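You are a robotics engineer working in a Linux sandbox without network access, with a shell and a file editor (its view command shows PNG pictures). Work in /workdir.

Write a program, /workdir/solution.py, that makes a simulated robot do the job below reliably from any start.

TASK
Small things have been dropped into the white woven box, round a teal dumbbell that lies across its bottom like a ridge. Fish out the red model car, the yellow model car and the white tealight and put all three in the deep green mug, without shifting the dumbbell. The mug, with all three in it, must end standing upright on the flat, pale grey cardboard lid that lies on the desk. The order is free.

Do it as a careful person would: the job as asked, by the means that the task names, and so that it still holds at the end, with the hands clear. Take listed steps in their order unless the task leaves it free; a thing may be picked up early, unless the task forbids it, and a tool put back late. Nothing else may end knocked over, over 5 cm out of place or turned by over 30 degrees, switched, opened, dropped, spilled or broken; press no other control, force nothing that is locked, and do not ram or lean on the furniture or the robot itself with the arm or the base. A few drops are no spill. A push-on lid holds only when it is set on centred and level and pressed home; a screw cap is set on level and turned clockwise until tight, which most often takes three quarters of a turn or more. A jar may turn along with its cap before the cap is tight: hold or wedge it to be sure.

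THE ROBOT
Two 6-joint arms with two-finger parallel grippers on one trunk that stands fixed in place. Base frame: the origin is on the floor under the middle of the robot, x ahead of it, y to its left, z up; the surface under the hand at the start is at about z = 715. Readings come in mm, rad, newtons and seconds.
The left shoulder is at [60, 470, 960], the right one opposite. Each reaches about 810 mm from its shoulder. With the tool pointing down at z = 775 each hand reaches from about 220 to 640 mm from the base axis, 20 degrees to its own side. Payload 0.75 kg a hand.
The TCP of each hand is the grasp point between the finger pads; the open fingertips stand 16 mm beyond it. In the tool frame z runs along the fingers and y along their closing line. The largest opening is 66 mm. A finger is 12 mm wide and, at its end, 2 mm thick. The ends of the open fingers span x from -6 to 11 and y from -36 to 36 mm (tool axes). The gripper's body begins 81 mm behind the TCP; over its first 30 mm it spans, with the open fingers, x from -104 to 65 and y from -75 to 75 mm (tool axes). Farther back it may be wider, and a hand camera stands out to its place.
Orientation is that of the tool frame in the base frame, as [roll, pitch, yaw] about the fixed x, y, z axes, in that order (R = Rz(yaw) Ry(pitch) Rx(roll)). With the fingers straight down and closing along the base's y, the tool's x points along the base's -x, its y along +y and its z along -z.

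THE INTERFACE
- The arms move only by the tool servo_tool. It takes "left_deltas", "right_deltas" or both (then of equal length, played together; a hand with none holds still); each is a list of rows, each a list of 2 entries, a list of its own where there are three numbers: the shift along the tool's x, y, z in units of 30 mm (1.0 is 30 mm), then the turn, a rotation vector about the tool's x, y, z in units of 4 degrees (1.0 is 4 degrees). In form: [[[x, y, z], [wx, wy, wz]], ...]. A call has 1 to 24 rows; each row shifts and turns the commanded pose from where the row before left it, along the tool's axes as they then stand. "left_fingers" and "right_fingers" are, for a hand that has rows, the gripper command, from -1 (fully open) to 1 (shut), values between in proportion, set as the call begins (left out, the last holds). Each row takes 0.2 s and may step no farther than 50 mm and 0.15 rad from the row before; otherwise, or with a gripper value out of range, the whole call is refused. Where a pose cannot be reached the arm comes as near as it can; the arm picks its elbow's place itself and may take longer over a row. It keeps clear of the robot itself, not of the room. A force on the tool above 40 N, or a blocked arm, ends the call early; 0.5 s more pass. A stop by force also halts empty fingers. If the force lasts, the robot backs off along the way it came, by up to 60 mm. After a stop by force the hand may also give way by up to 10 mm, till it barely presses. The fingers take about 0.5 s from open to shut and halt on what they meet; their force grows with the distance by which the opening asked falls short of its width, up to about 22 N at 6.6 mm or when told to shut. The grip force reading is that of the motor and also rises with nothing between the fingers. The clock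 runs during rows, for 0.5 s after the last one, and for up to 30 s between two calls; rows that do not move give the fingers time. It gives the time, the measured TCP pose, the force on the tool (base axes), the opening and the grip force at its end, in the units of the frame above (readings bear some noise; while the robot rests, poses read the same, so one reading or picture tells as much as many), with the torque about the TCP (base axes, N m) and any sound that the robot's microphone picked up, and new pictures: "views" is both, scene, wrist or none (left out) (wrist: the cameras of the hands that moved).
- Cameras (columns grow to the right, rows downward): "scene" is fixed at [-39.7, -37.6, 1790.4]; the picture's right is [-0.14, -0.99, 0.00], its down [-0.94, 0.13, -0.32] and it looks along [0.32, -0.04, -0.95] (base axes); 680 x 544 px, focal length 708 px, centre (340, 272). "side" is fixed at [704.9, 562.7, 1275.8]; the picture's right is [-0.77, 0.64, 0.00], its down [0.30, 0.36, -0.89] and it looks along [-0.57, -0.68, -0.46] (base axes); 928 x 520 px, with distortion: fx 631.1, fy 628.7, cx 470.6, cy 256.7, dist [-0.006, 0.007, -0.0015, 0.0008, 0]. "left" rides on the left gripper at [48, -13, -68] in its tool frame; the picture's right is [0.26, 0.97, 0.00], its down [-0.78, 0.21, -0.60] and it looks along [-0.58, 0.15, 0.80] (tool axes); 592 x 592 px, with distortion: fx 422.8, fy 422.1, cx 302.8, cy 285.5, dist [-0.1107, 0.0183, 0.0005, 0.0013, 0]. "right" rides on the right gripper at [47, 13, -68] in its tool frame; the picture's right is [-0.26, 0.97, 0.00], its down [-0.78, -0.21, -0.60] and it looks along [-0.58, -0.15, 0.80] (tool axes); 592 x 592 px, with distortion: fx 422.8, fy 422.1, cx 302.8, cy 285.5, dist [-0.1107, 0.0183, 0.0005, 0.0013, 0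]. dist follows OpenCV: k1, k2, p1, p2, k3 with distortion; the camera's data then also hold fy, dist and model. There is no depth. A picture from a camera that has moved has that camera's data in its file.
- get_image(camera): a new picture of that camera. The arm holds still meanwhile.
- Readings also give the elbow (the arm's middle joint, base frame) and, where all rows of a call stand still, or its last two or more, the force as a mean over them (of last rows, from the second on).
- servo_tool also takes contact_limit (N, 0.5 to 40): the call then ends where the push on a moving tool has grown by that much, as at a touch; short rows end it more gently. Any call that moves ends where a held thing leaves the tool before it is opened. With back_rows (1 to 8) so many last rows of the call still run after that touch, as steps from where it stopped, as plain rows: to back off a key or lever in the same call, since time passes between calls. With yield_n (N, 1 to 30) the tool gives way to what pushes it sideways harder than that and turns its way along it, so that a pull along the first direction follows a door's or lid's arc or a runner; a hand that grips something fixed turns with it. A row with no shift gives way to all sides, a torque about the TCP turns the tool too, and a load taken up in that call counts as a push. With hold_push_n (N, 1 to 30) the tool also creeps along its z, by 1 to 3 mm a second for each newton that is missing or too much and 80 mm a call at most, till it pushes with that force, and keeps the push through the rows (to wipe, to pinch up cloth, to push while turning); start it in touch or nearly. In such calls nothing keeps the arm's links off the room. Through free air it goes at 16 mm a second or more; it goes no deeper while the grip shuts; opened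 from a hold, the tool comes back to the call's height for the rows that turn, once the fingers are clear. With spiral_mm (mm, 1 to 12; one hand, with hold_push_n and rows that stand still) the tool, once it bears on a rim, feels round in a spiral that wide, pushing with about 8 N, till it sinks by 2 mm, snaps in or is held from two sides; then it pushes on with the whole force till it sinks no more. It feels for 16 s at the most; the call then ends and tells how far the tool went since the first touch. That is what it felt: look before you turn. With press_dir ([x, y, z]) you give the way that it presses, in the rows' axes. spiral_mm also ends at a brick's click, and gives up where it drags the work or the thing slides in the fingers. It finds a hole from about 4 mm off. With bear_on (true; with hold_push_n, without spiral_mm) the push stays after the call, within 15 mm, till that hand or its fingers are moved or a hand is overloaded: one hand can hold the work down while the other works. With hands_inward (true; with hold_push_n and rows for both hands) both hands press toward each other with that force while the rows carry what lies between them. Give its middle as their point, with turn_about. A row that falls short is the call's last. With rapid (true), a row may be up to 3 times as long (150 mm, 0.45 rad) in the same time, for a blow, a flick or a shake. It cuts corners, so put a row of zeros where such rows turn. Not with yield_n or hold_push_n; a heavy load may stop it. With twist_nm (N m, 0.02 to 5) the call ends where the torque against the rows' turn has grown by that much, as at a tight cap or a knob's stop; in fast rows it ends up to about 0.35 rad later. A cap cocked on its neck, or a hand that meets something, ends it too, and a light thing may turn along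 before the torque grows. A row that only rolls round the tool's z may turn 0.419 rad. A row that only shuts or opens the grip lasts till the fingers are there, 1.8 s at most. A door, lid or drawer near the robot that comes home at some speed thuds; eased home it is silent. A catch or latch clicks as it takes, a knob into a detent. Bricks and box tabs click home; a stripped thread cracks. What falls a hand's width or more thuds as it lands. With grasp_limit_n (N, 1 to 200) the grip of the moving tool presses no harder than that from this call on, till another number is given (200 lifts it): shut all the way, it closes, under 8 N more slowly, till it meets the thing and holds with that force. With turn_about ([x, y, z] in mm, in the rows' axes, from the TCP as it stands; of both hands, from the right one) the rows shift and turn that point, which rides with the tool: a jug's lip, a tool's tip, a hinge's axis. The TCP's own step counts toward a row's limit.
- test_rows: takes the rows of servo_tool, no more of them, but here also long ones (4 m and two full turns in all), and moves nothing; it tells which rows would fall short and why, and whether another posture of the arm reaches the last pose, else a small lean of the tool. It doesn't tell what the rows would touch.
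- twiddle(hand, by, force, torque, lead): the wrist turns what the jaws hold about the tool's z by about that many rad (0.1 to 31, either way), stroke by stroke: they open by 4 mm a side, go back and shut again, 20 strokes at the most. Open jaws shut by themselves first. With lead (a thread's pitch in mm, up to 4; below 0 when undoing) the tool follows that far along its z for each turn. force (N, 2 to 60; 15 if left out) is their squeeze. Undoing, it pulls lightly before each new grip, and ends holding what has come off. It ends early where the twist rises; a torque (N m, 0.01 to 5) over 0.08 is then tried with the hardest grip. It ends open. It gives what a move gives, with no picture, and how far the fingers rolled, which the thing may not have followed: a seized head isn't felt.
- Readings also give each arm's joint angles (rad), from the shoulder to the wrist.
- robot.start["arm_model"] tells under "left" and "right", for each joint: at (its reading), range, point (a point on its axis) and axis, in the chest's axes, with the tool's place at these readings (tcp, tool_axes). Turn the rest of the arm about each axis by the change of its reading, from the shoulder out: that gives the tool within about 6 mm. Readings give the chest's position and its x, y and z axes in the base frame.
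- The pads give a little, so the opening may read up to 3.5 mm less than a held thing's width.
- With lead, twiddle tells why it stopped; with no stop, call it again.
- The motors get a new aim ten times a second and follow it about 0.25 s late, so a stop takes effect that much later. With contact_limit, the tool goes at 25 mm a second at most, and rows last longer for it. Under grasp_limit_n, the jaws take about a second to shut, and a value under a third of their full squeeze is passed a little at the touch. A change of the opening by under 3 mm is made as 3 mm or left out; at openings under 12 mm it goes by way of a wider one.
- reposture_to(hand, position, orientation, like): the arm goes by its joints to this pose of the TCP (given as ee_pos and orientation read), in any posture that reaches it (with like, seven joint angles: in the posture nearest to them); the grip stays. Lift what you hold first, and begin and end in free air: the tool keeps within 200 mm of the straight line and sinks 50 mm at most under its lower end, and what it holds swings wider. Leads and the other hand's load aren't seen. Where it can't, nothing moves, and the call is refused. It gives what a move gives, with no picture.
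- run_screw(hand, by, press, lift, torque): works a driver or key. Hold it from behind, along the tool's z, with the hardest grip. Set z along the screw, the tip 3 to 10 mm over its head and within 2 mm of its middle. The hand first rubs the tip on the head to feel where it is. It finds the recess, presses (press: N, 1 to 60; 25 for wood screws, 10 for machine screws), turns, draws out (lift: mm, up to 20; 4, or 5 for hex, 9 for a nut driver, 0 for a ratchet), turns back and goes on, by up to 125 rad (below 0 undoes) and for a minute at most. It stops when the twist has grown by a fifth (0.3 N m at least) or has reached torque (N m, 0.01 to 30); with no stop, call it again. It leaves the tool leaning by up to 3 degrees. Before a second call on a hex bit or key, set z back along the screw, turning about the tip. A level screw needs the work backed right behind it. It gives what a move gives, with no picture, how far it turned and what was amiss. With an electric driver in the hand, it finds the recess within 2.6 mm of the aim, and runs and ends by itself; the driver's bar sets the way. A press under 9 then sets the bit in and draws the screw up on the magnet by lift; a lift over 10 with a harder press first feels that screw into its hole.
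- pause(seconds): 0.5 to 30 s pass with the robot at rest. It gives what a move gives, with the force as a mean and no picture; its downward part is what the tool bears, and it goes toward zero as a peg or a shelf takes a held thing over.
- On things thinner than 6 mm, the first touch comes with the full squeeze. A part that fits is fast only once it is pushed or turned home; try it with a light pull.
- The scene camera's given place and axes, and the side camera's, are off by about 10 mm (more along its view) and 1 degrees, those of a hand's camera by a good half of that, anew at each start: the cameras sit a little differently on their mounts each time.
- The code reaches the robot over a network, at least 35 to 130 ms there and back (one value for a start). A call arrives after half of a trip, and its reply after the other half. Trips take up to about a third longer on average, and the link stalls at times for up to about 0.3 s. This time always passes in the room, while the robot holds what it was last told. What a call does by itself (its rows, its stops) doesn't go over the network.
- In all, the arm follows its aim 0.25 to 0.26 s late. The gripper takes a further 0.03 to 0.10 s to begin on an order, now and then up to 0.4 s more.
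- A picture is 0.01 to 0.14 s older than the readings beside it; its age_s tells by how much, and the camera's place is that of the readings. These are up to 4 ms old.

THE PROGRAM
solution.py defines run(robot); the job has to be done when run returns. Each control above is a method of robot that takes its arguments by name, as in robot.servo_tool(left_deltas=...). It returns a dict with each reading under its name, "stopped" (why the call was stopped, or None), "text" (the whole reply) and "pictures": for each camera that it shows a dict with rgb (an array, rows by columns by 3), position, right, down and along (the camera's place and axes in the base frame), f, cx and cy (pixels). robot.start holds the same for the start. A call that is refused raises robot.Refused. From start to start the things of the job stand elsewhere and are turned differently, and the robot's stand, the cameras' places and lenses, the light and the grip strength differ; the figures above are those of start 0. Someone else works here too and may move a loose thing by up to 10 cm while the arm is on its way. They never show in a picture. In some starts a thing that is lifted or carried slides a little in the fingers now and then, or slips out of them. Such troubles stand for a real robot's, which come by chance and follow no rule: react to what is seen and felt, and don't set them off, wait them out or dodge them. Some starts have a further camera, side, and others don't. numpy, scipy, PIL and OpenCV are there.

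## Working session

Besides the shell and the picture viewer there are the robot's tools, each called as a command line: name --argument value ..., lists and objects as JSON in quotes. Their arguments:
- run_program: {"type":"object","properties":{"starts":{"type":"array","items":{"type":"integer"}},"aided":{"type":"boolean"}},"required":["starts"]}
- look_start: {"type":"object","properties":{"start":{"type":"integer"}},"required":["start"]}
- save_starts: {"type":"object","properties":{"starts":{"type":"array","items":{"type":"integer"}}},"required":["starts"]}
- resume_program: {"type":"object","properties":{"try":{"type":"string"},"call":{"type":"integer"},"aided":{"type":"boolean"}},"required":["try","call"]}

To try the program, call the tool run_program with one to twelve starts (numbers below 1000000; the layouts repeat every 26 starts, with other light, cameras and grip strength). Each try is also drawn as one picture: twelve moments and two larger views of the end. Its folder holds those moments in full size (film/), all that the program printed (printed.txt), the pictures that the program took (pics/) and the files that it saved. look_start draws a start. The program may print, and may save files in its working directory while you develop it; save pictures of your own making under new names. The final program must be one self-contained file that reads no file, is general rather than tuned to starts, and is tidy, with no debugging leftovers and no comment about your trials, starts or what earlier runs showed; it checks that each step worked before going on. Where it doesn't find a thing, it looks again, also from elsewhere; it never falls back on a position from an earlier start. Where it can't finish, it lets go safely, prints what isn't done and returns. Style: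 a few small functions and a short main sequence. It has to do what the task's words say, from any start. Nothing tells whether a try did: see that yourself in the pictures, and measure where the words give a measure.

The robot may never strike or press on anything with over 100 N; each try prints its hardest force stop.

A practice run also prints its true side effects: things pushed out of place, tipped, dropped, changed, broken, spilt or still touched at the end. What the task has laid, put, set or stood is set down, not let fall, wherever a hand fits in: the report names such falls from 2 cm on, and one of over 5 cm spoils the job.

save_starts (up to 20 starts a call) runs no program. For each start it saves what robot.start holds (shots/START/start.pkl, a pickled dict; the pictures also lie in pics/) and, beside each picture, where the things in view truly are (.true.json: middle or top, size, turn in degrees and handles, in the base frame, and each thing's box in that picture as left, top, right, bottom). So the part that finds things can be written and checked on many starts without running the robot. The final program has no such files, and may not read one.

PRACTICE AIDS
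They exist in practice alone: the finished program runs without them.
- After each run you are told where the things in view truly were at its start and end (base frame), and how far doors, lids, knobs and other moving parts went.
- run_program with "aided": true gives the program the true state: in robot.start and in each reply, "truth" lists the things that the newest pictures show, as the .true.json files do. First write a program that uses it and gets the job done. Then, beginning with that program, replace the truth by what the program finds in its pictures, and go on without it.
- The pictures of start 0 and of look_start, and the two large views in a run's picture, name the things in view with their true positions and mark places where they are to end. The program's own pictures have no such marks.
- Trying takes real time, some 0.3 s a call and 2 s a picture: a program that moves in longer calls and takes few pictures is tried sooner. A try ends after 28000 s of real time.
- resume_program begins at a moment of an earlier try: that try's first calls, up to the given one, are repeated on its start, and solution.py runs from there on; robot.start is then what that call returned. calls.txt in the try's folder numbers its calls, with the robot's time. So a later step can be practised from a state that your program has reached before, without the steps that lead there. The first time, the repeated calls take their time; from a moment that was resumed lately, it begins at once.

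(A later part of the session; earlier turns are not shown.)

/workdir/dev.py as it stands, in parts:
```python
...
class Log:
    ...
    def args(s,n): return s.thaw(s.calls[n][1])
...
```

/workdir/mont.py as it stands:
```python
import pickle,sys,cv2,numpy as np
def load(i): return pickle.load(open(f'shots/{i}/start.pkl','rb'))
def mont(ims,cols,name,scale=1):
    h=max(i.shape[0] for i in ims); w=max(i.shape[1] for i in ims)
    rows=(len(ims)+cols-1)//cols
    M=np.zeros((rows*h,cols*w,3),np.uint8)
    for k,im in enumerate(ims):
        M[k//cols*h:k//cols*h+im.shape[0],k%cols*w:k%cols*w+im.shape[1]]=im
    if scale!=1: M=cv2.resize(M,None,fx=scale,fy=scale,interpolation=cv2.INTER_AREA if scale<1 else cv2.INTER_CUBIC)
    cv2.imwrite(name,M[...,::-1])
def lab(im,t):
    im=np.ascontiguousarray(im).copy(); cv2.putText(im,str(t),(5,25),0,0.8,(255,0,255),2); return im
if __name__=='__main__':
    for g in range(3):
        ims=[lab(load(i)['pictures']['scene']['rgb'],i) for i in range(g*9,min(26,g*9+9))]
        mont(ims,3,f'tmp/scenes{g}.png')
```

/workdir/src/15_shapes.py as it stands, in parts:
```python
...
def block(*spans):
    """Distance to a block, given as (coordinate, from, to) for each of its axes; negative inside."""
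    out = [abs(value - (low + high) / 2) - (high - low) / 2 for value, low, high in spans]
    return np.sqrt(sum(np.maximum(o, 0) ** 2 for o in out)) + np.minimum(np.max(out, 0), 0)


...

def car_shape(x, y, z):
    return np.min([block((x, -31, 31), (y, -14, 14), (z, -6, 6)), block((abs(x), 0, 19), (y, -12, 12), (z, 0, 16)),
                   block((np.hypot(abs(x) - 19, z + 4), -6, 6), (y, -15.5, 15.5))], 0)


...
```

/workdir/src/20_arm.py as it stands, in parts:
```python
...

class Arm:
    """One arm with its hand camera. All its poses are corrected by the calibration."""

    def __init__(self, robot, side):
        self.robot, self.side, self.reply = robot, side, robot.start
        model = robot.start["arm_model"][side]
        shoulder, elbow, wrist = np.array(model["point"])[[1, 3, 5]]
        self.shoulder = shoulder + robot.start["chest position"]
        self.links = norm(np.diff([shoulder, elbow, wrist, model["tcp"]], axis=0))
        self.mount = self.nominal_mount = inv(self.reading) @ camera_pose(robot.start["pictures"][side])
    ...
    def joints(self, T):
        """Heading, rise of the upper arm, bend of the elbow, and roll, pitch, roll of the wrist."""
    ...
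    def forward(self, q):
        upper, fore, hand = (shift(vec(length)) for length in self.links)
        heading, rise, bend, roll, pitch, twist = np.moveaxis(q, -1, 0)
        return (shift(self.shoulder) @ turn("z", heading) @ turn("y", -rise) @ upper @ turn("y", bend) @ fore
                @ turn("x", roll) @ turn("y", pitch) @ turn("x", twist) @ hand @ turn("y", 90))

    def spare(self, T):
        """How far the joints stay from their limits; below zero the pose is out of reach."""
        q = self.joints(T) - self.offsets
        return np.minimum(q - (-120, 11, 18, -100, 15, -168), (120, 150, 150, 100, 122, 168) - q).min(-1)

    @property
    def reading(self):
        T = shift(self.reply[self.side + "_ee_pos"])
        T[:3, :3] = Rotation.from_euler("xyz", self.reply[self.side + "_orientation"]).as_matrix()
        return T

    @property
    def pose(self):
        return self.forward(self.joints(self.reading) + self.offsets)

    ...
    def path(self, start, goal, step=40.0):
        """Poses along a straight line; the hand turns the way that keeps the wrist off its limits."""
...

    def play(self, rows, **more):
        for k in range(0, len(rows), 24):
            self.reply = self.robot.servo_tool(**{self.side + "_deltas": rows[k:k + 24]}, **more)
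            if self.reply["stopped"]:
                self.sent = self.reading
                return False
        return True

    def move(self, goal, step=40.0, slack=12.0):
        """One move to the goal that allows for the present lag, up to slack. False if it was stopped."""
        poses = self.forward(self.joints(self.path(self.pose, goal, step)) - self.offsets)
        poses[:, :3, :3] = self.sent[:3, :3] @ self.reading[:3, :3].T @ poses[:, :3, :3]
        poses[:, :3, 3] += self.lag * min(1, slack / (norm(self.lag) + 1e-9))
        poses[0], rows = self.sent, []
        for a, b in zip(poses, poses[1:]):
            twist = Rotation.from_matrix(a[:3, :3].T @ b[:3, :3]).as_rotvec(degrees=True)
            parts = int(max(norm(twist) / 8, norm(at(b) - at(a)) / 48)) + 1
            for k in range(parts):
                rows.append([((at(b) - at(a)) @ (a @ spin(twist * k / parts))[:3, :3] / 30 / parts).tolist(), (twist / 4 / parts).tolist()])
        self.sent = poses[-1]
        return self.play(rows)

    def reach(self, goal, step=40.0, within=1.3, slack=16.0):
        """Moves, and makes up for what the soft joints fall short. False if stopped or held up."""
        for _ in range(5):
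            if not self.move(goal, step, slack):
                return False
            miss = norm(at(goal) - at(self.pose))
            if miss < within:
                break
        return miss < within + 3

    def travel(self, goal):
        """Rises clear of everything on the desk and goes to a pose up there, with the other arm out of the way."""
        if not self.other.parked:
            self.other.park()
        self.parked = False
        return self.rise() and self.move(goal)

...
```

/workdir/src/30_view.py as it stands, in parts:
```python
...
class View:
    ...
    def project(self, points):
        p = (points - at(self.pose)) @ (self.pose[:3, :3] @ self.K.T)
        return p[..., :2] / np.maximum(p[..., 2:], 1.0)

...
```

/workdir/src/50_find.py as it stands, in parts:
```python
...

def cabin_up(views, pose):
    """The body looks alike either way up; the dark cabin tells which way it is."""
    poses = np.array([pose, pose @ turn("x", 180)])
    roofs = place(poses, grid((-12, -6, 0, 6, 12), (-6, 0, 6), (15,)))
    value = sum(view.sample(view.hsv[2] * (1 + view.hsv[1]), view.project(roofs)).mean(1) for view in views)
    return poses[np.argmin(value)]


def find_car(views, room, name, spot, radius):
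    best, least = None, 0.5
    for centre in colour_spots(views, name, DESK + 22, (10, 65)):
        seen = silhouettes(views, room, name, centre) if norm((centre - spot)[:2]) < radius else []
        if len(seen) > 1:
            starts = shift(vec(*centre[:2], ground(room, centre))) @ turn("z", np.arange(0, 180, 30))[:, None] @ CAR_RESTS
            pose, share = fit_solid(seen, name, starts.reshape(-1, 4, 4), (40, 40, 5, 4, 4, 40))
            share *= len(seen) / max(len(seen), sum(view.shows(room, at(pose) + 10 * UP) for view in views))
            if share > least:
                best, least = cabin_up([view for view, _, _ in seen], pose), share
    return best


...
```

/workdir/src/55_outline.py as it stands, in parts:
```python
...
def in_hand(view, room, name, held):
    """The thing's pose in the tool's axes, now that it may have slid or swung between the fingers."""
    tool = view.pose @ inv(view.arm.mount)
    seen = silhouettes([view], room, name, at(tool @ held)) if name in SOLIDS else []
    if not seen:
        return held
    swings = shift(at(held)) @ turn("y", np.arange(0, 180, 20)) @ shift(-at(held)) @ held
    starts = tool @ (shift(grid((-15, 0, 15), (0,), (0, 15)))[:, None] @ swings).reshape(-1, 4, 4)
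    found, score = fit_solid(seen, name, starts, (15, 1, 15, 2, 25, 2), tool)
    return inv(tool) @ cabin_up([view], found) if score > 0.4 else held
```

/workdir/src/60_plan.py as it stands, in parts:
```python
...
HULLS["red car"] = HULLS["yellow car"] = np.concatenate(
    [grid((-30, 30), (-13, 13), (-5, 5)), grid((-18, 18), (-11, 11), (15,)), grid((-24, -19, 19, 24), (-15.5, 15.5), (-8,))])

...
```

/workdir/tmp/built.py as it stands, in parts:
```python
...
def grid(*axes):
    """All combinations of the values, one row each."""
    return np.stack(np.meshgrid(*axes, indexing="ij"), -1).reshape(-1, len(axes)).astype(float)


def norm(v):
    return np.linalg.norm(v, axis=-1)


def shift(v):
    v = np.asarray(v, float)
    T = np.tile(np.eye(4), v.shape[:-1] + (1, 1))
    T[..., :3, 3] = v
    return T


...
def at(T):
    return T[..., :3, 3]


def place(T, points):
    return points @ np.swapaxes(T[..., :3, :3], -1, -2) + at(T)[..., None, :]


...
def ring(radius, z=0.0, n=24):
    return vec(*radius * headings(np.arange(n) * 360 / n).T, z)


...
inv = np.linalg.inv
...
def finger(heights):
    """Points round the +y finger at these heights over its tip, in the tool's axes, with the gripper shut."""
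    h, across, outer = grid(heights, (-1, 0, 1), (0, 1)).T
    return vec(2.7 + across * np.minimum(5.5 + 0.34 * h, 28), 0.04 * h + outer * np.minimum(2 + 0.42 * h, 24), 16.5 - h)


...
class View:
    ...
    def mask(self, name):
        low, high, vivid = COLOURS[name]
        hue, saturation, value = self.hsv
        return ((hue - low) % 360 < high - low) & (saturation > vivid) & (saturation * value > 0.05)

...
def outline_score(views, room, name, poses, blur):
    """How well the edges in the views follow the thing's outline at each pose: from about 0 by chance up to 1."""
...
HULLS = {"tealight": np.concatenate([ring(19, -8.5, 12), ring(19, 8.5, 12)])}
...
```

run_program --starts '[4,8]' --aided true

```text
start 4: the program ran to its end; ended at 188 s after 99 calls; force stops 0; side effects: none; picture: runs/010_start4/film.png
truly, at the start (base frame, mm): model car middle [380.0, 230.0, 738.0], turned -90.0 degrees; mug middle [320.0, -162.0, 762.0], turned -91.0 degrees; model car middle [340.0, 70.0, 738.0], turned -90.0 degrees; tealight middle [420.0, 70.0, 731.0], turned -90.0 degrees; box lid middle [364.0, -353.0, 721.0], turned 94.0 degrees; dumbbell middle [380.0, 150.0, 756.0], turned 0.0 degrees; woven box middle [380.0, 150.0, 782.0], turned -90.0 degrees; model car rear wheels middle [340.0, 89.0, 729.0], turned to -0.0 degrees (shut 0.0, open 360.0); model car front wheels middle [340.0, 51.0, 729.0], turned to -0.0 degrees (shut 0.0, open 360.0); model car front wheels middle [380.0, 211.0, 729.0], turned to -0.0 degrees (shut 0.0, open 360.0); model car rear wheels middle [380.0, 249.0, 729.0], turned to -0.0 degrees (shut 0.0, open 360.0); timer dial middle [574.0, -16.0, 759.0], turned to 0.0 degrees (shut 0.0, open 270.0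); massage ball middle [610.0, 140.0, 752.0], turned -90.0 degrees; massage ball middle [610.0, 220.0, 752.0], turned -90.0 degrees; stretch timer middle [570.0, -50.0, 733.0], turned -90.0 degrees; start key middle [557.0, -95.0, 751.0], slid to -0.0 (shut 0.0, open 2.0)
truly, at the end (base frame, mm): model car middle [380.0, 230.0, 738.0], turned -90.0 degrees; mug middle [320.0, -162.0, 762.0], turned -91.0 degrees; model car middle [340.0, 70.0, 738.0], turned -90.0 degrees; tealight middle [420.0, 70.0, 731.0], turned -90.0 degrees; box lid middle [364.0, -353.0, 721.0], turned 94.0 degrees; dumbbell middle [380.0, 150.0, 756.0], turned 0.0 degrees; woven box middle [380.0, 150.0, 782.0], turned -90.0 degrees; model car front wheels middle [380.0, 211.0, 729.0], turned to -0.0 degrees (shut 0.0, open 360.0); model car rear wheels middle [380.0, 249.0, 729.0], turned to -0.0 degrees (shut 0.0, open 360.0); model car rear wheels middle [340.0, 89.0, 729.0], turned to -0.0 degrees (shut 0.0, open 360.0); model car front wheels middle [340.0, 51.0, 729.0], turned to -0.0 degrees (shut 0.0, open 360.0); massage ball middle [610.0, 220.0, 752.0], turned -90.0 degrees; massage ball middle [610.0, 140.0, 752.0], turned -90.0 degrees; ball tray middle [610.0, 180.0, 730.0], turned -90.0 degrees; timer dial middle [574.0, -16.0, 759.0], turned to 0.0 degrees (shut 0.0, open 270.0); stretch timer middle [570.0, -50.0, 733.0], turned -90.0 degrees
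truly, parts that move: model car rear wheels turns from 0 (shut) to 360 (open) degrees: -0 at the start, -0 to -0 on the way, -0 at the end; model car front wheels turns from 0 (shut) to 360 (open) degrees: -0 at the start, -0 to -0 on the way, -0 at the end; model car front wheels turns from 0 (shut) to 360 (open) degrees: -0 at the start, -0 to -0 on the way, -0 at the end; model car rear wheels turns from 0 (shut) to 360 (open) degrees: -0 at the start, -0 to -0 on the way, -0 at the end; timer dial turns from 0 (shut) to 270 (open) degrees: 0 at the start, 0 to 0 on the way, 0 at the end; start key slides from 0 (shut) to 2 (open) mm: -0 at the start, -0 to -0 on the way, -0 at the end; model car rear wheels turns from 0 (shut) to 360 (open) degrees: -0 at the start, -0 to -0 on the way, -0 at the end; left pedal turns from 0 (shut) to 360 (open) degrees: -0 at the start, -0 to -0 on the way, -0 at the end

start 8: the program ran to its end; ended at 187 s after 99 calls; force stops 0; side effects: none; picture: runs/010_start8/film.png
truly, at the start (base frame, mm): model car middle [430.0, 230.0, 738.0], turned -90.0 degrees; mug middle [349.0, -132.0, 762.0], turned -76.0 degrees; model car middle [390.0, 70.0, 738.0], turned -90.0 degrees; tealight middle [470.0, 70.0, 731.0], turned -90.0 degrees; box lid middle [413.0, -311.0, 721.0], turned 85.0 degrees; dumbbell middle [430.0, 150.0, 756.0], turned 0.0 degrees; woven box middle [430.0, 150.0, 782.0], turned -90.0 degrees; start key middle [607.0, -95.0, 751.0], slid to -0.0 (shut 0.0, open 2.0); model car front wheels middle [390.0, 51.0, 729.0], turned to -0.0 degrees (shut 0.0, open 360.0); model car rear wheels middle [390.0, 89.0, 729.0], turned to -0.0 degrees (shut 0.0, open 360.0); stretch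 timer middle [620.0, -50.0, 733.0], turned -90.0 degrees; timer dial middle [625.0, -15.0, 759.0], turned to 0.0 degrees (shut 0.0, open 270.0); model car front wheels middle [430.0, 211.0, 729.0], turned to -0.0 degrees (shut 0.0, open 360.0); model car rear wheels middle [430.0, 249.0, 729.0], turned to -0.0 degrees (shut 0.0, open 360.0); hourglass middle [735.0, -155.0, 777.0], turned -90.0 degrees
truly, at the end (base frame, mm): model car middle [430.0, 230.0, 738.0], turned -90.0 degrees; mug middle [349.0, -132.0, 762.0], turned -76.0 degrees; model car middle [390.0, 70.0, 738.0], turned -90.0 degrees; tealight middle [470.0, 70.0, 731.0], turned -90.0 degrees; box lid middle [413.0, -311.0, 721.0], turned 85.0 degrees; dumbbell middle [430.0, 150.0, 756.0], turned 0.0 degrees; woven box middle [430.0, 150.0, 782.0], turned -90.0 degrees; model car front wheels middle [430.0, 211.0, 729.0], turned to -0.0 degrees (shut 0.0, open 360.0); model car rear wheels middle [430.0, 249.0, 729.0], turned to -0.0 degrees (shut 0.0, open 360.0); model car rear wheels middle [390.0, 89.0, 729.0], turned to -0.0 degrees (shut 0.0, open 360.0); model car front wheels middle [390.0, 51.0, 729.0], turned to -0.0 degrees (shut 0.0, open 360.0); massage ball middle [660.0, 140.0, 752.0], turned -90.0 degrees; massage ball middle [660.0, 220.0, 752.0], turned -90.0 degrees; ball tray middle [660.0, 180.0, 730.0], turned -90.0 degrees; timer dial middle [625.0, -15.0, 759.0], turned to 0.0 degrees (shut 0.0, open 270.0); stretch timer middle [620.0, -50.0, 733.0], turned -90.0 degrees
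truly, parts that move: start key slides from 0 (shut) to 2 (open) mm: -0 at the start, -0 to -0 on the way, -0 at the end; model car front wheels turns from 0 (shut) to 360 (open) degrees: -0 at the start, -0 to -0 on the way, -0 at the end; model car rear wheels turns from 0 (shut) to 360 (open) degrees: -0 at the start, -0 to -0 on the way, -0 at the end; timer dial turns from 0 (shut) to 270 (open) degrees: 0 at the start, 0 to 0 on the way, 0 at the end; model car front wheels turns from 0 (shut) to 360 (open) degrees: -0 at the start, -0 to -0 on the way, -0 at the end; model car rear wheels turns from 0 (shut) to 360 (open) degrees: -0 at the start, -0 to -0 on the way, -0 at the end
```

```bash
cd /workdir && sed 's/  */ /g' runs/010_start4/trace.txt | cut -d'd' -f1 | head -50; sed 's/  */ /g' runs/010_start8/trace.txt | sed -n 50,82p | cut -d'd' -f1
```

```text
pose [-65.49 48.64 55.46 5.33 43.74 -8.33]
3rows [0, 0, -30] lag [-1.2 -0.2 -9.8] lagq [-0.04 -0.62 0.59 -0.24 -0.64 0. ] 
3rows [0, 0, -30] lag [-1.4 0.8 -9.1] lagq [-0.04 -0.45 0.8 -0.11 -0.79 -0.1 ] 
3rows [0, 0, -30] lag [-1.9 1.4 -8.4] lagq [-0.02 -0.4 0.71 -0.43 -0.57 0.21] 
3rows [0, 0, -4] lag [-1.8 1.7 -8.2] lagq [-0.01 -0.36 0.76 -0.37 -0.56 0.13] 
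3rows [0, 0, -4] lag [-1.5 0.8 -8.7] lagq [-0. -0.59 0.45 -0.48 -0.49 0.27] 
3rows [0, 0, 38] lag [ 0.8 -4. 24.6] lagq [ 0.01 1.78 -0.75 -0.53 0.09 0.31] 
3rows [0, 0, 30] lag [ 0.2 -3.4 23.8] lagq [ 0.03 1.67 -0.74 -0.68 -0.11 0.59] 
3rows [0, 0, 30] lag [ 0.1 -2.9 26.1] lagq [-0.01 1.52 -1.47 -0.47 0.61 0.22] 
3rows [30, 0, 0] lag [ 1.4 -3.1 -1.6] lagq [ 0.06 -0.9 -1.27 -0.37 0.44 0.2 ] 
3rows [30, 0, 0] lag [ 0.8 -2.8 -3.8] lagq [-0. -0.86 -0.82 -0.28 0.05 0.06] 
3rows [-30, 0, 0] lag [-1.3 -0.7 20.1] lagq [-0.11 1.68 -0.11 -0.08 -0.2 -0.1 ] 
3rows [-30, 0, 0] lag [-2.1 0.8 18.9] lagq [-0.1 2.04 0.66 -0.16 -0.64 -0.09] 
3rows [0, 30, 0] lag [ 1.1 1.3 16.3] lagq [ 0.24 1.64 0.27 -0.4 -0.47 0.26] 
3rows [0, 30, 0] lag [-0.1 2.3 14.2] lagq [ 0.21 1.77 0.7 -0.49 -0.64 0.37] 
3rows [0, -30, 0] lag [-0.1 -3.8 -3.7] lagq [-0.12 -0.91 -0.82 -0.23 0.1 -0.04] 
3rows [0, -30, 0] lag [-0.7 -4.1 -3.9] lagq [-0.18 -0.91 -0.82 -0.13 -0.02 -0.17] 
ease [0, 0, -30] lag [-1.5 -1.4 -9.2] lagq [-0.11 -0.8 0.16 -0.3 -0.4 0.01] 
ease [0, 0, -30] lag [ -1.1 0.1 -10.1] lagq [-0.04 -0.71 0.5 -0.15 -0.63 -0.06] 
ease [0, 0, -30] lag [-1. 0.3 -9. ] lagq [ 0.02 -0.72 0.28 -0.52 -0.45 0.33] 
ease [0, 0, -4] lag [-1.3 0.5 -8.5] lagq [ 0. -0.63 0.33 -0.5 -0.41 0.3 ] 
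ease [0, 0, -4] lag [-1. -0.2 -7.5] lagq [-0. -0.68 0.1 -0.5 -0.34 0.31] 
ease [0, 0, 38] lag [ 0.9 -4.6 24.6] lagq [-0.01 1.68 -0.9 -0.5 0.08 0.27] 
ease [0, 0, 30] lag [ 0.4 -3. 25.4] lagq [ 0.07 1.82 -0.8 -0.75 0.09 0.69] 
ease [0, 0, 30] lag [ 0.2 -1.4 25.2] lagq [ 0.12 1.8 -0.82 -0.76 0.21 0.69] 
ease [30, 0, 0] lag [ 3.3 -0.6 -2.1] lagq [ 0.38 -0.51 -0.46 -0.62 -0.11 0.6 ] 
ease [30, 0, 0] lag [ 2.8 -0.5 -2.5] lagq [ 0.3 -0.58 -0.58 -0.49 0.08 0.39] 
ease [-30, 0, 0] lag [-1.1 0.4 20.4] lagq [ 0.01 1.91 0.23 -0.34 -0.33 0.17] 
ease [-30, 0, 0] lag [-1.5 -0.5 19.8] lagq [-0.05 1.72 -0.08 -0.42 -0.18 0.17] 
ease [0, 30, 0] lag [ 1.3 0.2 17.6] lagq [ 0.23 1.48 -0.24 -0.51 -0.13 0.35] 
ease [0, 30, 0] lag [ 1.7 0.8 13.9] lagq [ 0.32 1.35 0.09 -0.63 -0.47 0.58] 
ease [0, -30, 0] lag [ 1.7 -3.5 -2.1] lagq [ 0.12 -0.94 -1.19 -0.63 0.4 0.56] 
ease [0, -30, 0] lag [ 0.2 -3.5 -2. ] lagq [-0.06 -0.82 -1.03 -0.28 0.27 0.05] 
slow [0, 0, -30] lag [-0.3 -0.3 -9.1] lagq [ 0.06 -0.69 0.34 -0.43 -0.47 0.28] 
slow [0, 0, -30] lag [-0.3 0. -9.8] lagq [ 0.03 -0.78 0.31 -0.22 -0.52 -0.03] 
slow [0, 0, -30] lag [ -1.4 1.7 -10.5] lagq [ 0.05 -0.54 0.9 -0.44 -0.89 0.25] 
slow [0, 0, -4] lag [-0.6 0.1 -7.5] lagq [ 0.02 -0.61 0.27 -0.3 -0.54 0.06] 
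slow [0, 0, -4] lag [-0.8 -0.2 -6.8] lagq [-0.02 -0.59 0.19 -0.26 -0.5 -0. ] 
slow [0, 0, 38] lag [ 0.8 -3. 24.3] lagq [ 0.05 1.96 -0.34 -0.52 -0.2 0.32] 
slow [0, 0, 30] lag [ 0.7 -3.6 24.5] lagq [ 0.04 1.62 -0.96 -0.61 0.07 0.46] 
slow [0, 0, 30] lag [ 0.2 -2. 25.6] lagq [ 0.06 1.74 -0.94 -0.58 0.18 0.43] 
slow [30, 0, 0] lag [ 2.4 -2. -2. ] lagq [ 0.22 -0.78 -0.99 -0.5 0.27 0.41] 
slow [30, 0, 0] lag [ 1.3 -2.2 -1.7] lagq [ 0.08 -0.77 -1.06 -0.35 0.38 0.17] 
slow [-30, 0, 0] lag [-0.7 1. 20.8] lagq [ 0.06 2.04 0.41 -0.33 -0.43 0.16] 
slow [-30, 0, 0] lag [-1.3 -0.9 19.9] lagq [-0.05 1.68 -0.11 -0.39 -0.29 0.15] 
slow [0, 30, 0] lag [ 0.6 0.3 17.1] lagq [ 0.16 1.54 -0.05 -0.43 -0.25 0.23] 
slow [0, 30, 0] lag [ 2.4 0.9 14.7] lagq [ 0.37 1.34 -0.08 -0.57 -0.3 0.49] 
slow [0, -30, 0] lag [ 0.1 -3.2 -1.9] lagq [-0.07 -0.75 -0.91 -0.31 0.35 0.07] 
slow [0, -30, 0] lag [ 0.7 -3.2 -2. ] lagq [ 0.01 -0.81 -1.01 -0.34 0.25 0.15] 
pose [ -36.73 68.1 79.88 -13.16 70.32 -122.75]
pose [ -36.9 68.48 80.55 -13.04 70.15 -122.62]
3rows [0, 0, -30] lag [ 1.6 -0.7 -1.5] lagq [-0.11 -0.41 -0.33 0.38 -0.06 -0.28] 
3rows [0, 0, -30] lag [-0.2 0.6 -7.7] lagq [-0.14 -0.88 0.16 0.44 -0.25 -0.39] 
3rows [0, 0, -30] lag [-0.1 0.3 -6.7] lagq [-0.18 -0.9 -0.08 0.55 -0.12 -0.4 ] 
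3rows [0, 0, -4] lag [-0.7 0.9 -7.2] lagq [-0.17 -0.81 0.16 0.52 -0.26 -0.34] 
3rows [0, 0, -4] lag [-0.8 1. -7.5] lagq [-0.17 -0.91 0.06 0.58 -0.1 -0.39] 
3rows [0, 0, 38] lag [ 3.2 -1.2 12.7] lagq [-0.11 1.2 -0.82 0.67 0.43 -0.61] 
3rows [0, 0, 30] lag [ 2.6 -0.5 13.7] lagq [-0.08 1.23 -0.94 0.64 0.61 -0.55] 
3rows [0, 0, 30] lag [ 2. 0.3 12.8] lagq [-0.07 1.22 -0.76 0.65 0.33 -0.46] 
3rows [30, 0, 0] lag [ 3.9 -0.8 -2.8] lagq [ 0.03 -1.02 -1.01 0.43 0.35 -0.13] 
3rows [30, 0, 0] lag [ 3.9 -0.6 -1.9] lagq [ 0.03 -1.02 -1.26 0.45 0.6 -0.12] 
3rows [-30, 0, 0] lag [-0.8 -0.9 10. ] lagq [-0.41 1.17 -0.21 0.63 0. -0.52] 
3rows [-30, 0, 0] lag [-1.3 -1.1 8.3] lagq [-0.53 1.06 -0.15 0.74 -0.01 -0.66] 
3rows [0, 30, 0] lag [0.2 1.7 8.1] lagq [ 0. 1.18 0. 0.47 0. -0.17] 
3rows [0, 30, 0] lag [-2. 2.3 6.7] lagq [-0.09 1.29 0.32 0.52 0.15 -0.24] 
3rows [0, -30, 0] lag [ 2.7 -2.8 -2. ] lagq [-0.44 -0.85 -0.83 0.71 0. -0.64] 
3rows [0, -30, 0] lag [ 1.9 -1.9 -2.4] lagq [-0.34 -0.82 -0.77 0.69 0.25 -0.53] 
ease [0, 0, -30] lag [ 0.2 -0.9 -6.7] lagq [-0.29 -0.93 -0.12 0.5 -0.09 -0.29] 
ease [0, 0, -30] lag [ 0.1 -0. -7. ] lagq [-0.15 -0.89 0.03 0.37 -0.22 -0.11] 
ease [0, 0, -30] lag [-0.5 0.8 -7. ] lagq [-0.14 -0.85 0.06 0.49 -0.14 -0.09] 
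ease [0, 0, -4] lag [-0.3 1.3 -6.4] lagq [-0.09 -0.76 0.07 0.53 -0.1 -0.31] 
ease [0, 0, -4] lag [-0.2 1.3 -6.5] lagq [-0.08 -0.79 0.05 0.53 -0.11 -0.3 ] 
ease [0, 0, 38] lag [ 3.6 -0.8 13. ] lagq [-0.06 1.26 -0.79 0.73 0.38 -0.61] 
ease [0, 0, 30] lag [ 2.8 0.1 13.1] lagq [-0.03 1.29 -0.74 0.68 0.38 -0.49] 
ease [0, 0, 30] lag [ 3.5 -0.1 12.3] lagq [-0. 0.9 -1.11 0.68 0.44 -0.52] 
ease [30, 0, 0] lag [ 3. 0.2 -2.4] lagq [ 0.07 -0.75 -0.71 0.43 0.33 -0.08] 
ease [30, 0, 0] lag [ 2.5 0.1 -3.6] lagq [-0.04 -0.77 -0.59 0.54 0.21 -0.16] 
ease [-30, 0, 0] lag [-1.5 -0.8 10.2] lagq [-0.44 1.41 0.12 0.59 -0.26 -0.57] 
ease [-30, 0, 0] lag [-1.4 0.7 8.5] lagq [-0.33 1.32 0.19 0.67 -0.11 -0.59] 
ease [0, 30, 0] lag [0.2 2. 8.4] lagq [ 0.04 1.28 0.09 0.45 -0.06 -0.18] 
ease [0, 30, 0] lag [-1.3 2.5 7.4] lagq [-0.02 1.26 0.14 0.55 0.25 -0.22] 
ease [0, -30, 0] lag [ 3.4 -2. -2.2] lagq [-0.3 -0.91 -0.87 0.74 0.05 -0.52] 
ease [0, -30, 0] lag [ 2.4 -1.9 -2.4] lagq [-0.29 -0.89 -0.87 0.68 0.29 -0.49] 
```

```bash
cd /workdir && python - <<'EOF'
def sub(p,a,b):
    s=open(p).read(); assert s.count(a)==1,(p,a,s.count(a)); open(p,'w').write(s.replace(a,b))
p='src/20_arm.py'
sub(p,'''class Arm:
    """One arm''','''JOINT_RANGE = np.array([(-120, 11, 36, -100, 15, -168), (120, 150, 150, 100, 122, 168)])
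# The soft joints trail their command: by at least this when turning down and up, and by at most this in free air.
LEAST_LAG = np.array([(0, -0.4, -0.5, 0.6, 0.3, 0.6), (-0.2, 0.9, 0, -0.6, -0.5, -0.6)])
MOST_LAG = np.array([(-1, -1.4, -2.5, -1.5, -1.5, -1.5), (1, 4, 1.5, 1.5, 1.5, 1.5)])


class Arm:
    """One arm''')
sub(p,"np.minimum(q - (-120, 11, 18, -100, 15, -168), (120, 150, 150, 100, 122, 168) - q).min(-1)","np.minimum(q - JOINT_RANGE[0], JOINT_RANGE[1] - q).min(-1)")
s=open(p).read()
a=s.index('    @property\n    def lag'); b=s.index('    def play')
s=s[:a]+s[b:]
a=s.index('    def move('); b=s.index('        poses[0], rows')
s=s[:a]+'''    def move(self, goal, step=40.0):
        """One move to the goal that allows for the joints' lag. False if it was stopped."""
        q = self.joints(self.path(self.pose, goal, step)) - self.offsets
        lag, way = np.clip(self.joints(self.sent) - self.joints(self.reading), *MOST_LAG), q[-1] - q[-2]
        lag = np.select([way < -0.1, way > 0.1], [np.minimum(lag, LEAST_LAG[0]), np.maximum(lag, LEAST_LAG[1])], lag)
        poses = self.forward(q + lag)
'''+s[b:]
a=s.index('    def reach('); b=s.index('    def travel')
s=s[:a]+'''    def reach(self, goal, step=40.0, within=1.3):
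        """Moves, and makes up for what the soft joints fall short. False if stopped or held up."""
        for _ in range(5):
            if not self.move(goal, step):
                return False
            miss = norm((at(goal) - at(self.pose)) * (1, 1, 0.5))
            if miss < within:
                break
        return miss < within + 3

'''+s[b:]
open(p,'w').write(s)
sub(p,"[(0, -0.4, -0.5, 0.6, 0.3, 0.6), (-0.2, 0.9, 0, -0.6, -0.5, -0.6)]","[(0.3, -0.4, -0.5, 1, 0.3, 1), (-0.3, 0.9, 0, -1, -0.5, -1)]")

sub('src/15_shapes.py',"block((abs(x), 0, 19), (y, -12, 12), (z, 0, 16)),\n                   block((np.hypot(abs(x) - 19, z + 4), -6, 6), (y, -15.5, 15.5))], 0)",
 "block((x, -19, 19), (y, -12, 12), (z, -16, 16)),\n                   block((abs(x), 13, 25), (y, -15.5, 15.5), (z, -10, 10))], 0)")
sub('src/15_shapes.py','def car_shape(x, y, z):\n','def car_shape(x, y, z):\n    """Body, cabin and wheels of a car that is either way up."""\n')
p='src/50_find.py'
s=open(p).read(); a=s.index('def cabin_up'); b=s.index('def find_car'); open(p,'w').write(s[:a]+s[b:])
sub(p,"cabin_up([view for view, _, _ in seen], pose), share","pose, share")
sub('src/55_outline.py',"inv(tool) @ cabin_up([view], found) if","inv(tool) @ found if")
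sub('src/60_plan.py',"grid((-18, 18), (-11, 11), (15,)), grid((-24, -19, 19, 24), (-15.5, 15.5), (-8,))])","grid((-18, 18), (-11, 11), (-15, 15)), grid((-24, 24), (-15.5, 15.5), (-6, 6))])")
EOF
sed -n 1,200p src/20_arm.py | grep -n "LAG" 
```

```text
7:LEAST_LAG = np.array([(0.3, -0.4, -0.5, 1, 0.3, 1), (-0.3, 0.9, 0, -1, -0.5, -1)])
8:MOST_LAG = np.array([(-1, -1.4, -2.5, -1.5, -1.5, -1.5), (1, 4, 1.5, 1.5, 1.5, 1.5)])
80:        lag, way = np.clip(self.joints(self.sent) - self.joints(self.reading), *MOST_LAG), q[-1] - q[-2]
81:        lag = np.select([way < -0.1, way > 0.1], [np.minimum(lag, LEAST_LAG[0]), np.maximum(lag, LEAST_LAG[1])], lag)
```

```bash
cd /workdir && cat > tmp/sub.py <<'EOF'
def sub(p,a,b):
    p='/workdir/src/'+p if not p.startswith('/') else p
    s=open(p).read(); assert s.count(a)==1,(p,a,s.count(a)); open(p,'w').write(s.replace(a,b))
def between(p,a,b,new):
    p='/workdir/src/'+p if not p.startswith('/') else p
    s=open(p).read(); i=s.index(a); j=s.index(b,i) if b else len(s); open(p,'w').write(s[:i]+new+s[j:])
EOF
python - <<'EOF'
import sys; sys.path.insert(0,'tmp')
from sub import *
between('20_arm.py','# The soft joints trail','class Arm','''LAG_RANGE = np.array([(-1, -1.4, -2.5, -1.5, -1.5, -1.5), (1, 4, 1.5, 1.5, 1.5, 1.5)])
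FRICTION = {1: (-0.4, 0.9), 2: (-0.5, 0.0)}     # the least lag of the shoulder and the elbow, turning down and up


''')
between('20_arm.py','        lag, way = np.clip','        poses = self.forward(q + lag)','''        lag, way = np.clip(self.joints(self.sent) - self.joints(self.reading), *LAG_RANGE), q[-1] - q[-2]
        for k, (down, up) in FRICTION.items():
            if abs(way[k]) > 0.1:
                lag[k] = max(lag[k], up) if way[k] > 0 else min(lag[k], down)
''')
# hiding the load
between('30_view.py','    @cached_property\n    def clear','    def shows','''    @cached_property
    def clear(self):
        """The part of the picture that is neither its border nor a finger."""
        image = np.zeros(self.rgb.shape[:2], bool)
        image[5:-5, 5:-5] = True
        for side in (-1, 1) if self.arm else ():
            image &= ~self.covered_by((finger((0, 50, 62)) + (0, self.opening / 2, 0)) * (1, side, 1))
        return image

    def covered_by(self, corners):
        """The part of the picture that a solid covers, given in the tool's axes."""
        image = np.zeros(self.rgb.shape[:2], np.uint8)
        pixels = self.project(place(self.pose @ inv(self.arm.mount), corners))
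        cv2.fillConvexPoly(image, cv2.convexHull(np.clip(pixels, -9000, 9000).astype(np.int32)), 1)
        return cv2.dilate(image, np.ones((5, 5))) > 0

''')
EOF
cat > tmp/t14.py <<'EOF'
import sys; sys.path.insert(0,'/workdir')
from dev import *
def tmug(v):
    t=v.truth['mug'][0]; return np.array(t['centre'])+[-19*np.cos(np.radians(t['yaw'])),-19*np.sin(np.radians(t['yaw'])),48]
for s in (4,15):
    L=Log(9,s)
    for n,(f,a) in enumerate(L.calls):
        if f=='recheck' and a[2]=='mug' and L.calls[n-1][0]=='in_hand':
            _,_,name,held=L.args(n-1); view,room,_=L.args(n)
            view.clear=view.clear&~view.covered_by(place(held,HULLS[name]))
            T=room['mug'].copy(); T[:3,3]=tmug(view)+[1,2,0]
            offs=grid(np.arange(-40,41,2),np.arange(-40,41,2),(-2,0,2)); sc=outline_score([view],room,'mug',shift(offs)@T,.8); d=norm(offs[:,:2])
            print(s,n,name,' '.join('%d-%d: %.2f'%(a,b,sc[(d>=a)&(d<b)].max()) for a,b in((0,5),(5,10),(10,20),(20,40))), 'p90 far %.2f'%np.percentile(sc[d>15],90), offs[sc.argmax()])
EOF
python tmp/t14.py
```

```text
4 13 tealight 0-5: 0.55 5-10: 0.38 10-20: 0.31 20-40: 0.14 p90 far 0.08 [-2.  0. -2.]
4 21 tealight 0-5: 0.59 5-10: 0.42 10-20: 0.31 20-40: 0.15 p90 far 0.07 [-2.  0. -2.]
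4 31 red car 0-5: 0.41 5-10: 0.42 10-20: 0.35 20-40: 0.22 p90 far 0.10 [-6.  4.  2.]
4 35 red car 0-5: 0.49 5-10: 0.49 10-20: 0.40 20-40: 0.28 p90 far 0.11 [-2.  2.  0.]
4 39 red car 0-5: 0.42 5-10: 0.42 10-20: 0.38 20-40: 0.25 p90 far 0.11 [ 2. -2. -2.]
4 48 yellow car 0-5: 0.40 5-10: 0.40 10-20: 0.35 20-40: 0.24 p90 far 0.11 [-2.  2.  0.]
4 52 yellow car 0-5: 0.47 5-10: 0.43 10-20: 0.39 20-40: 0.24 p90 far 0.15 [ 0.  2. -2.]
4 56 yellow car 0-5: 0.42 5-10: 0.38 10-20: 0.35 20-40: 0.26 p90 far 0.13 [0. 2. 0.]
15 14 tealight 0-5: 0.57 5-10: 0.45 10-20: 0.43 20-40: 0.34 p90 far 0.14 [0. 0. 0.]
15 22 red car 0-5: 0.37 5-10: 0.36 10-20: 0.32 20-40: 0.25 p90 far 0.14 [-2. -2.  0.]
15 26 red car 0-5: 0.41 5-10: 0.36 10-20: 0.32 20-40: 0.25 p90 far 0.14 [-2. -2.  0.]
15 30 red car 0-5: 0.40 5-10: 0.38 10-20: 0.32 20-40: 0.25 p90 far 0.15 [-2. -2.  0.]
15 34 red car 0-5: 0.40 5-10: 0.37 10-20: 0.31 20-40: 0.26 p90 far 0.14 [ 0. -2.  0.]
15 38 red car 0-5: 0.40 5-10: 0.40 10-20: 0.32 20-40: 0.27 p90 far 0.15 [-2. -2.  0.]
15 45 yellow car 0-5: 0.48 5-10: 0.44 10-20: 0.41 20-40: 0.31 p90 far 0.10 [-2.  0. -2.]
15 51 yellow car 0-5: 0.50 5-10: 0.49 10-20: 0.43 20-40: 0.30 p90 far 0.11 [ 0.  2. -2.]
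```

```bash
cd /workdir && cat > tmp/t15.py <<'EOF'
import sys; sys.path.insert(0,'/workdir')
from dev import *
def tmug(v):
    t=v.truth['mug'][0]; return np.array(t['centre'])+[-19*np.cos(np.radians(t['yaw'])),-19*np.sin(np.radians(t['yaw'])),48]
def green_fit(view,room,T):
    # share of green pixels near the mug that the model explains
    px=np.argwhere(view.mask('mug')&view.clear)[::7,::-1].astype(float)
    return px
ims=[]
for s in (4,15):
    L=Log(9,s)
    for n,(f,a) in enumerate(L.calls):
        if f=='recheck' and a[2]=='mug' and L.calls[n-1][0]=='in_hand' and n in (13,31,48,52,14,22,45,51):
            _,_,name,held=L.args(n-1); view,room,_=L.args(n)
            view.clear=view.clear&~view.covered_by(place(held,HULLS[name]))
            T=room['mug'].copy(); T[:3,3]=tmug(view)+[1,2,0]
            im=view.rgb.copy(); im[~view.clear]//=2; im[view.mask('mug')]=(255,0,255)
            for p in view.project(place(T,ring(38,0,48))): cv2.circle(im,tuple(p.round().astype(int)),2,(0,0,255),-1)
            ims.append(cv2.resize(im[:330],(450,251)))
mont(ims,3,'/workdir/tmp/a.png')
EOF
python tmp/t15.py
```

```text
(no output)
```

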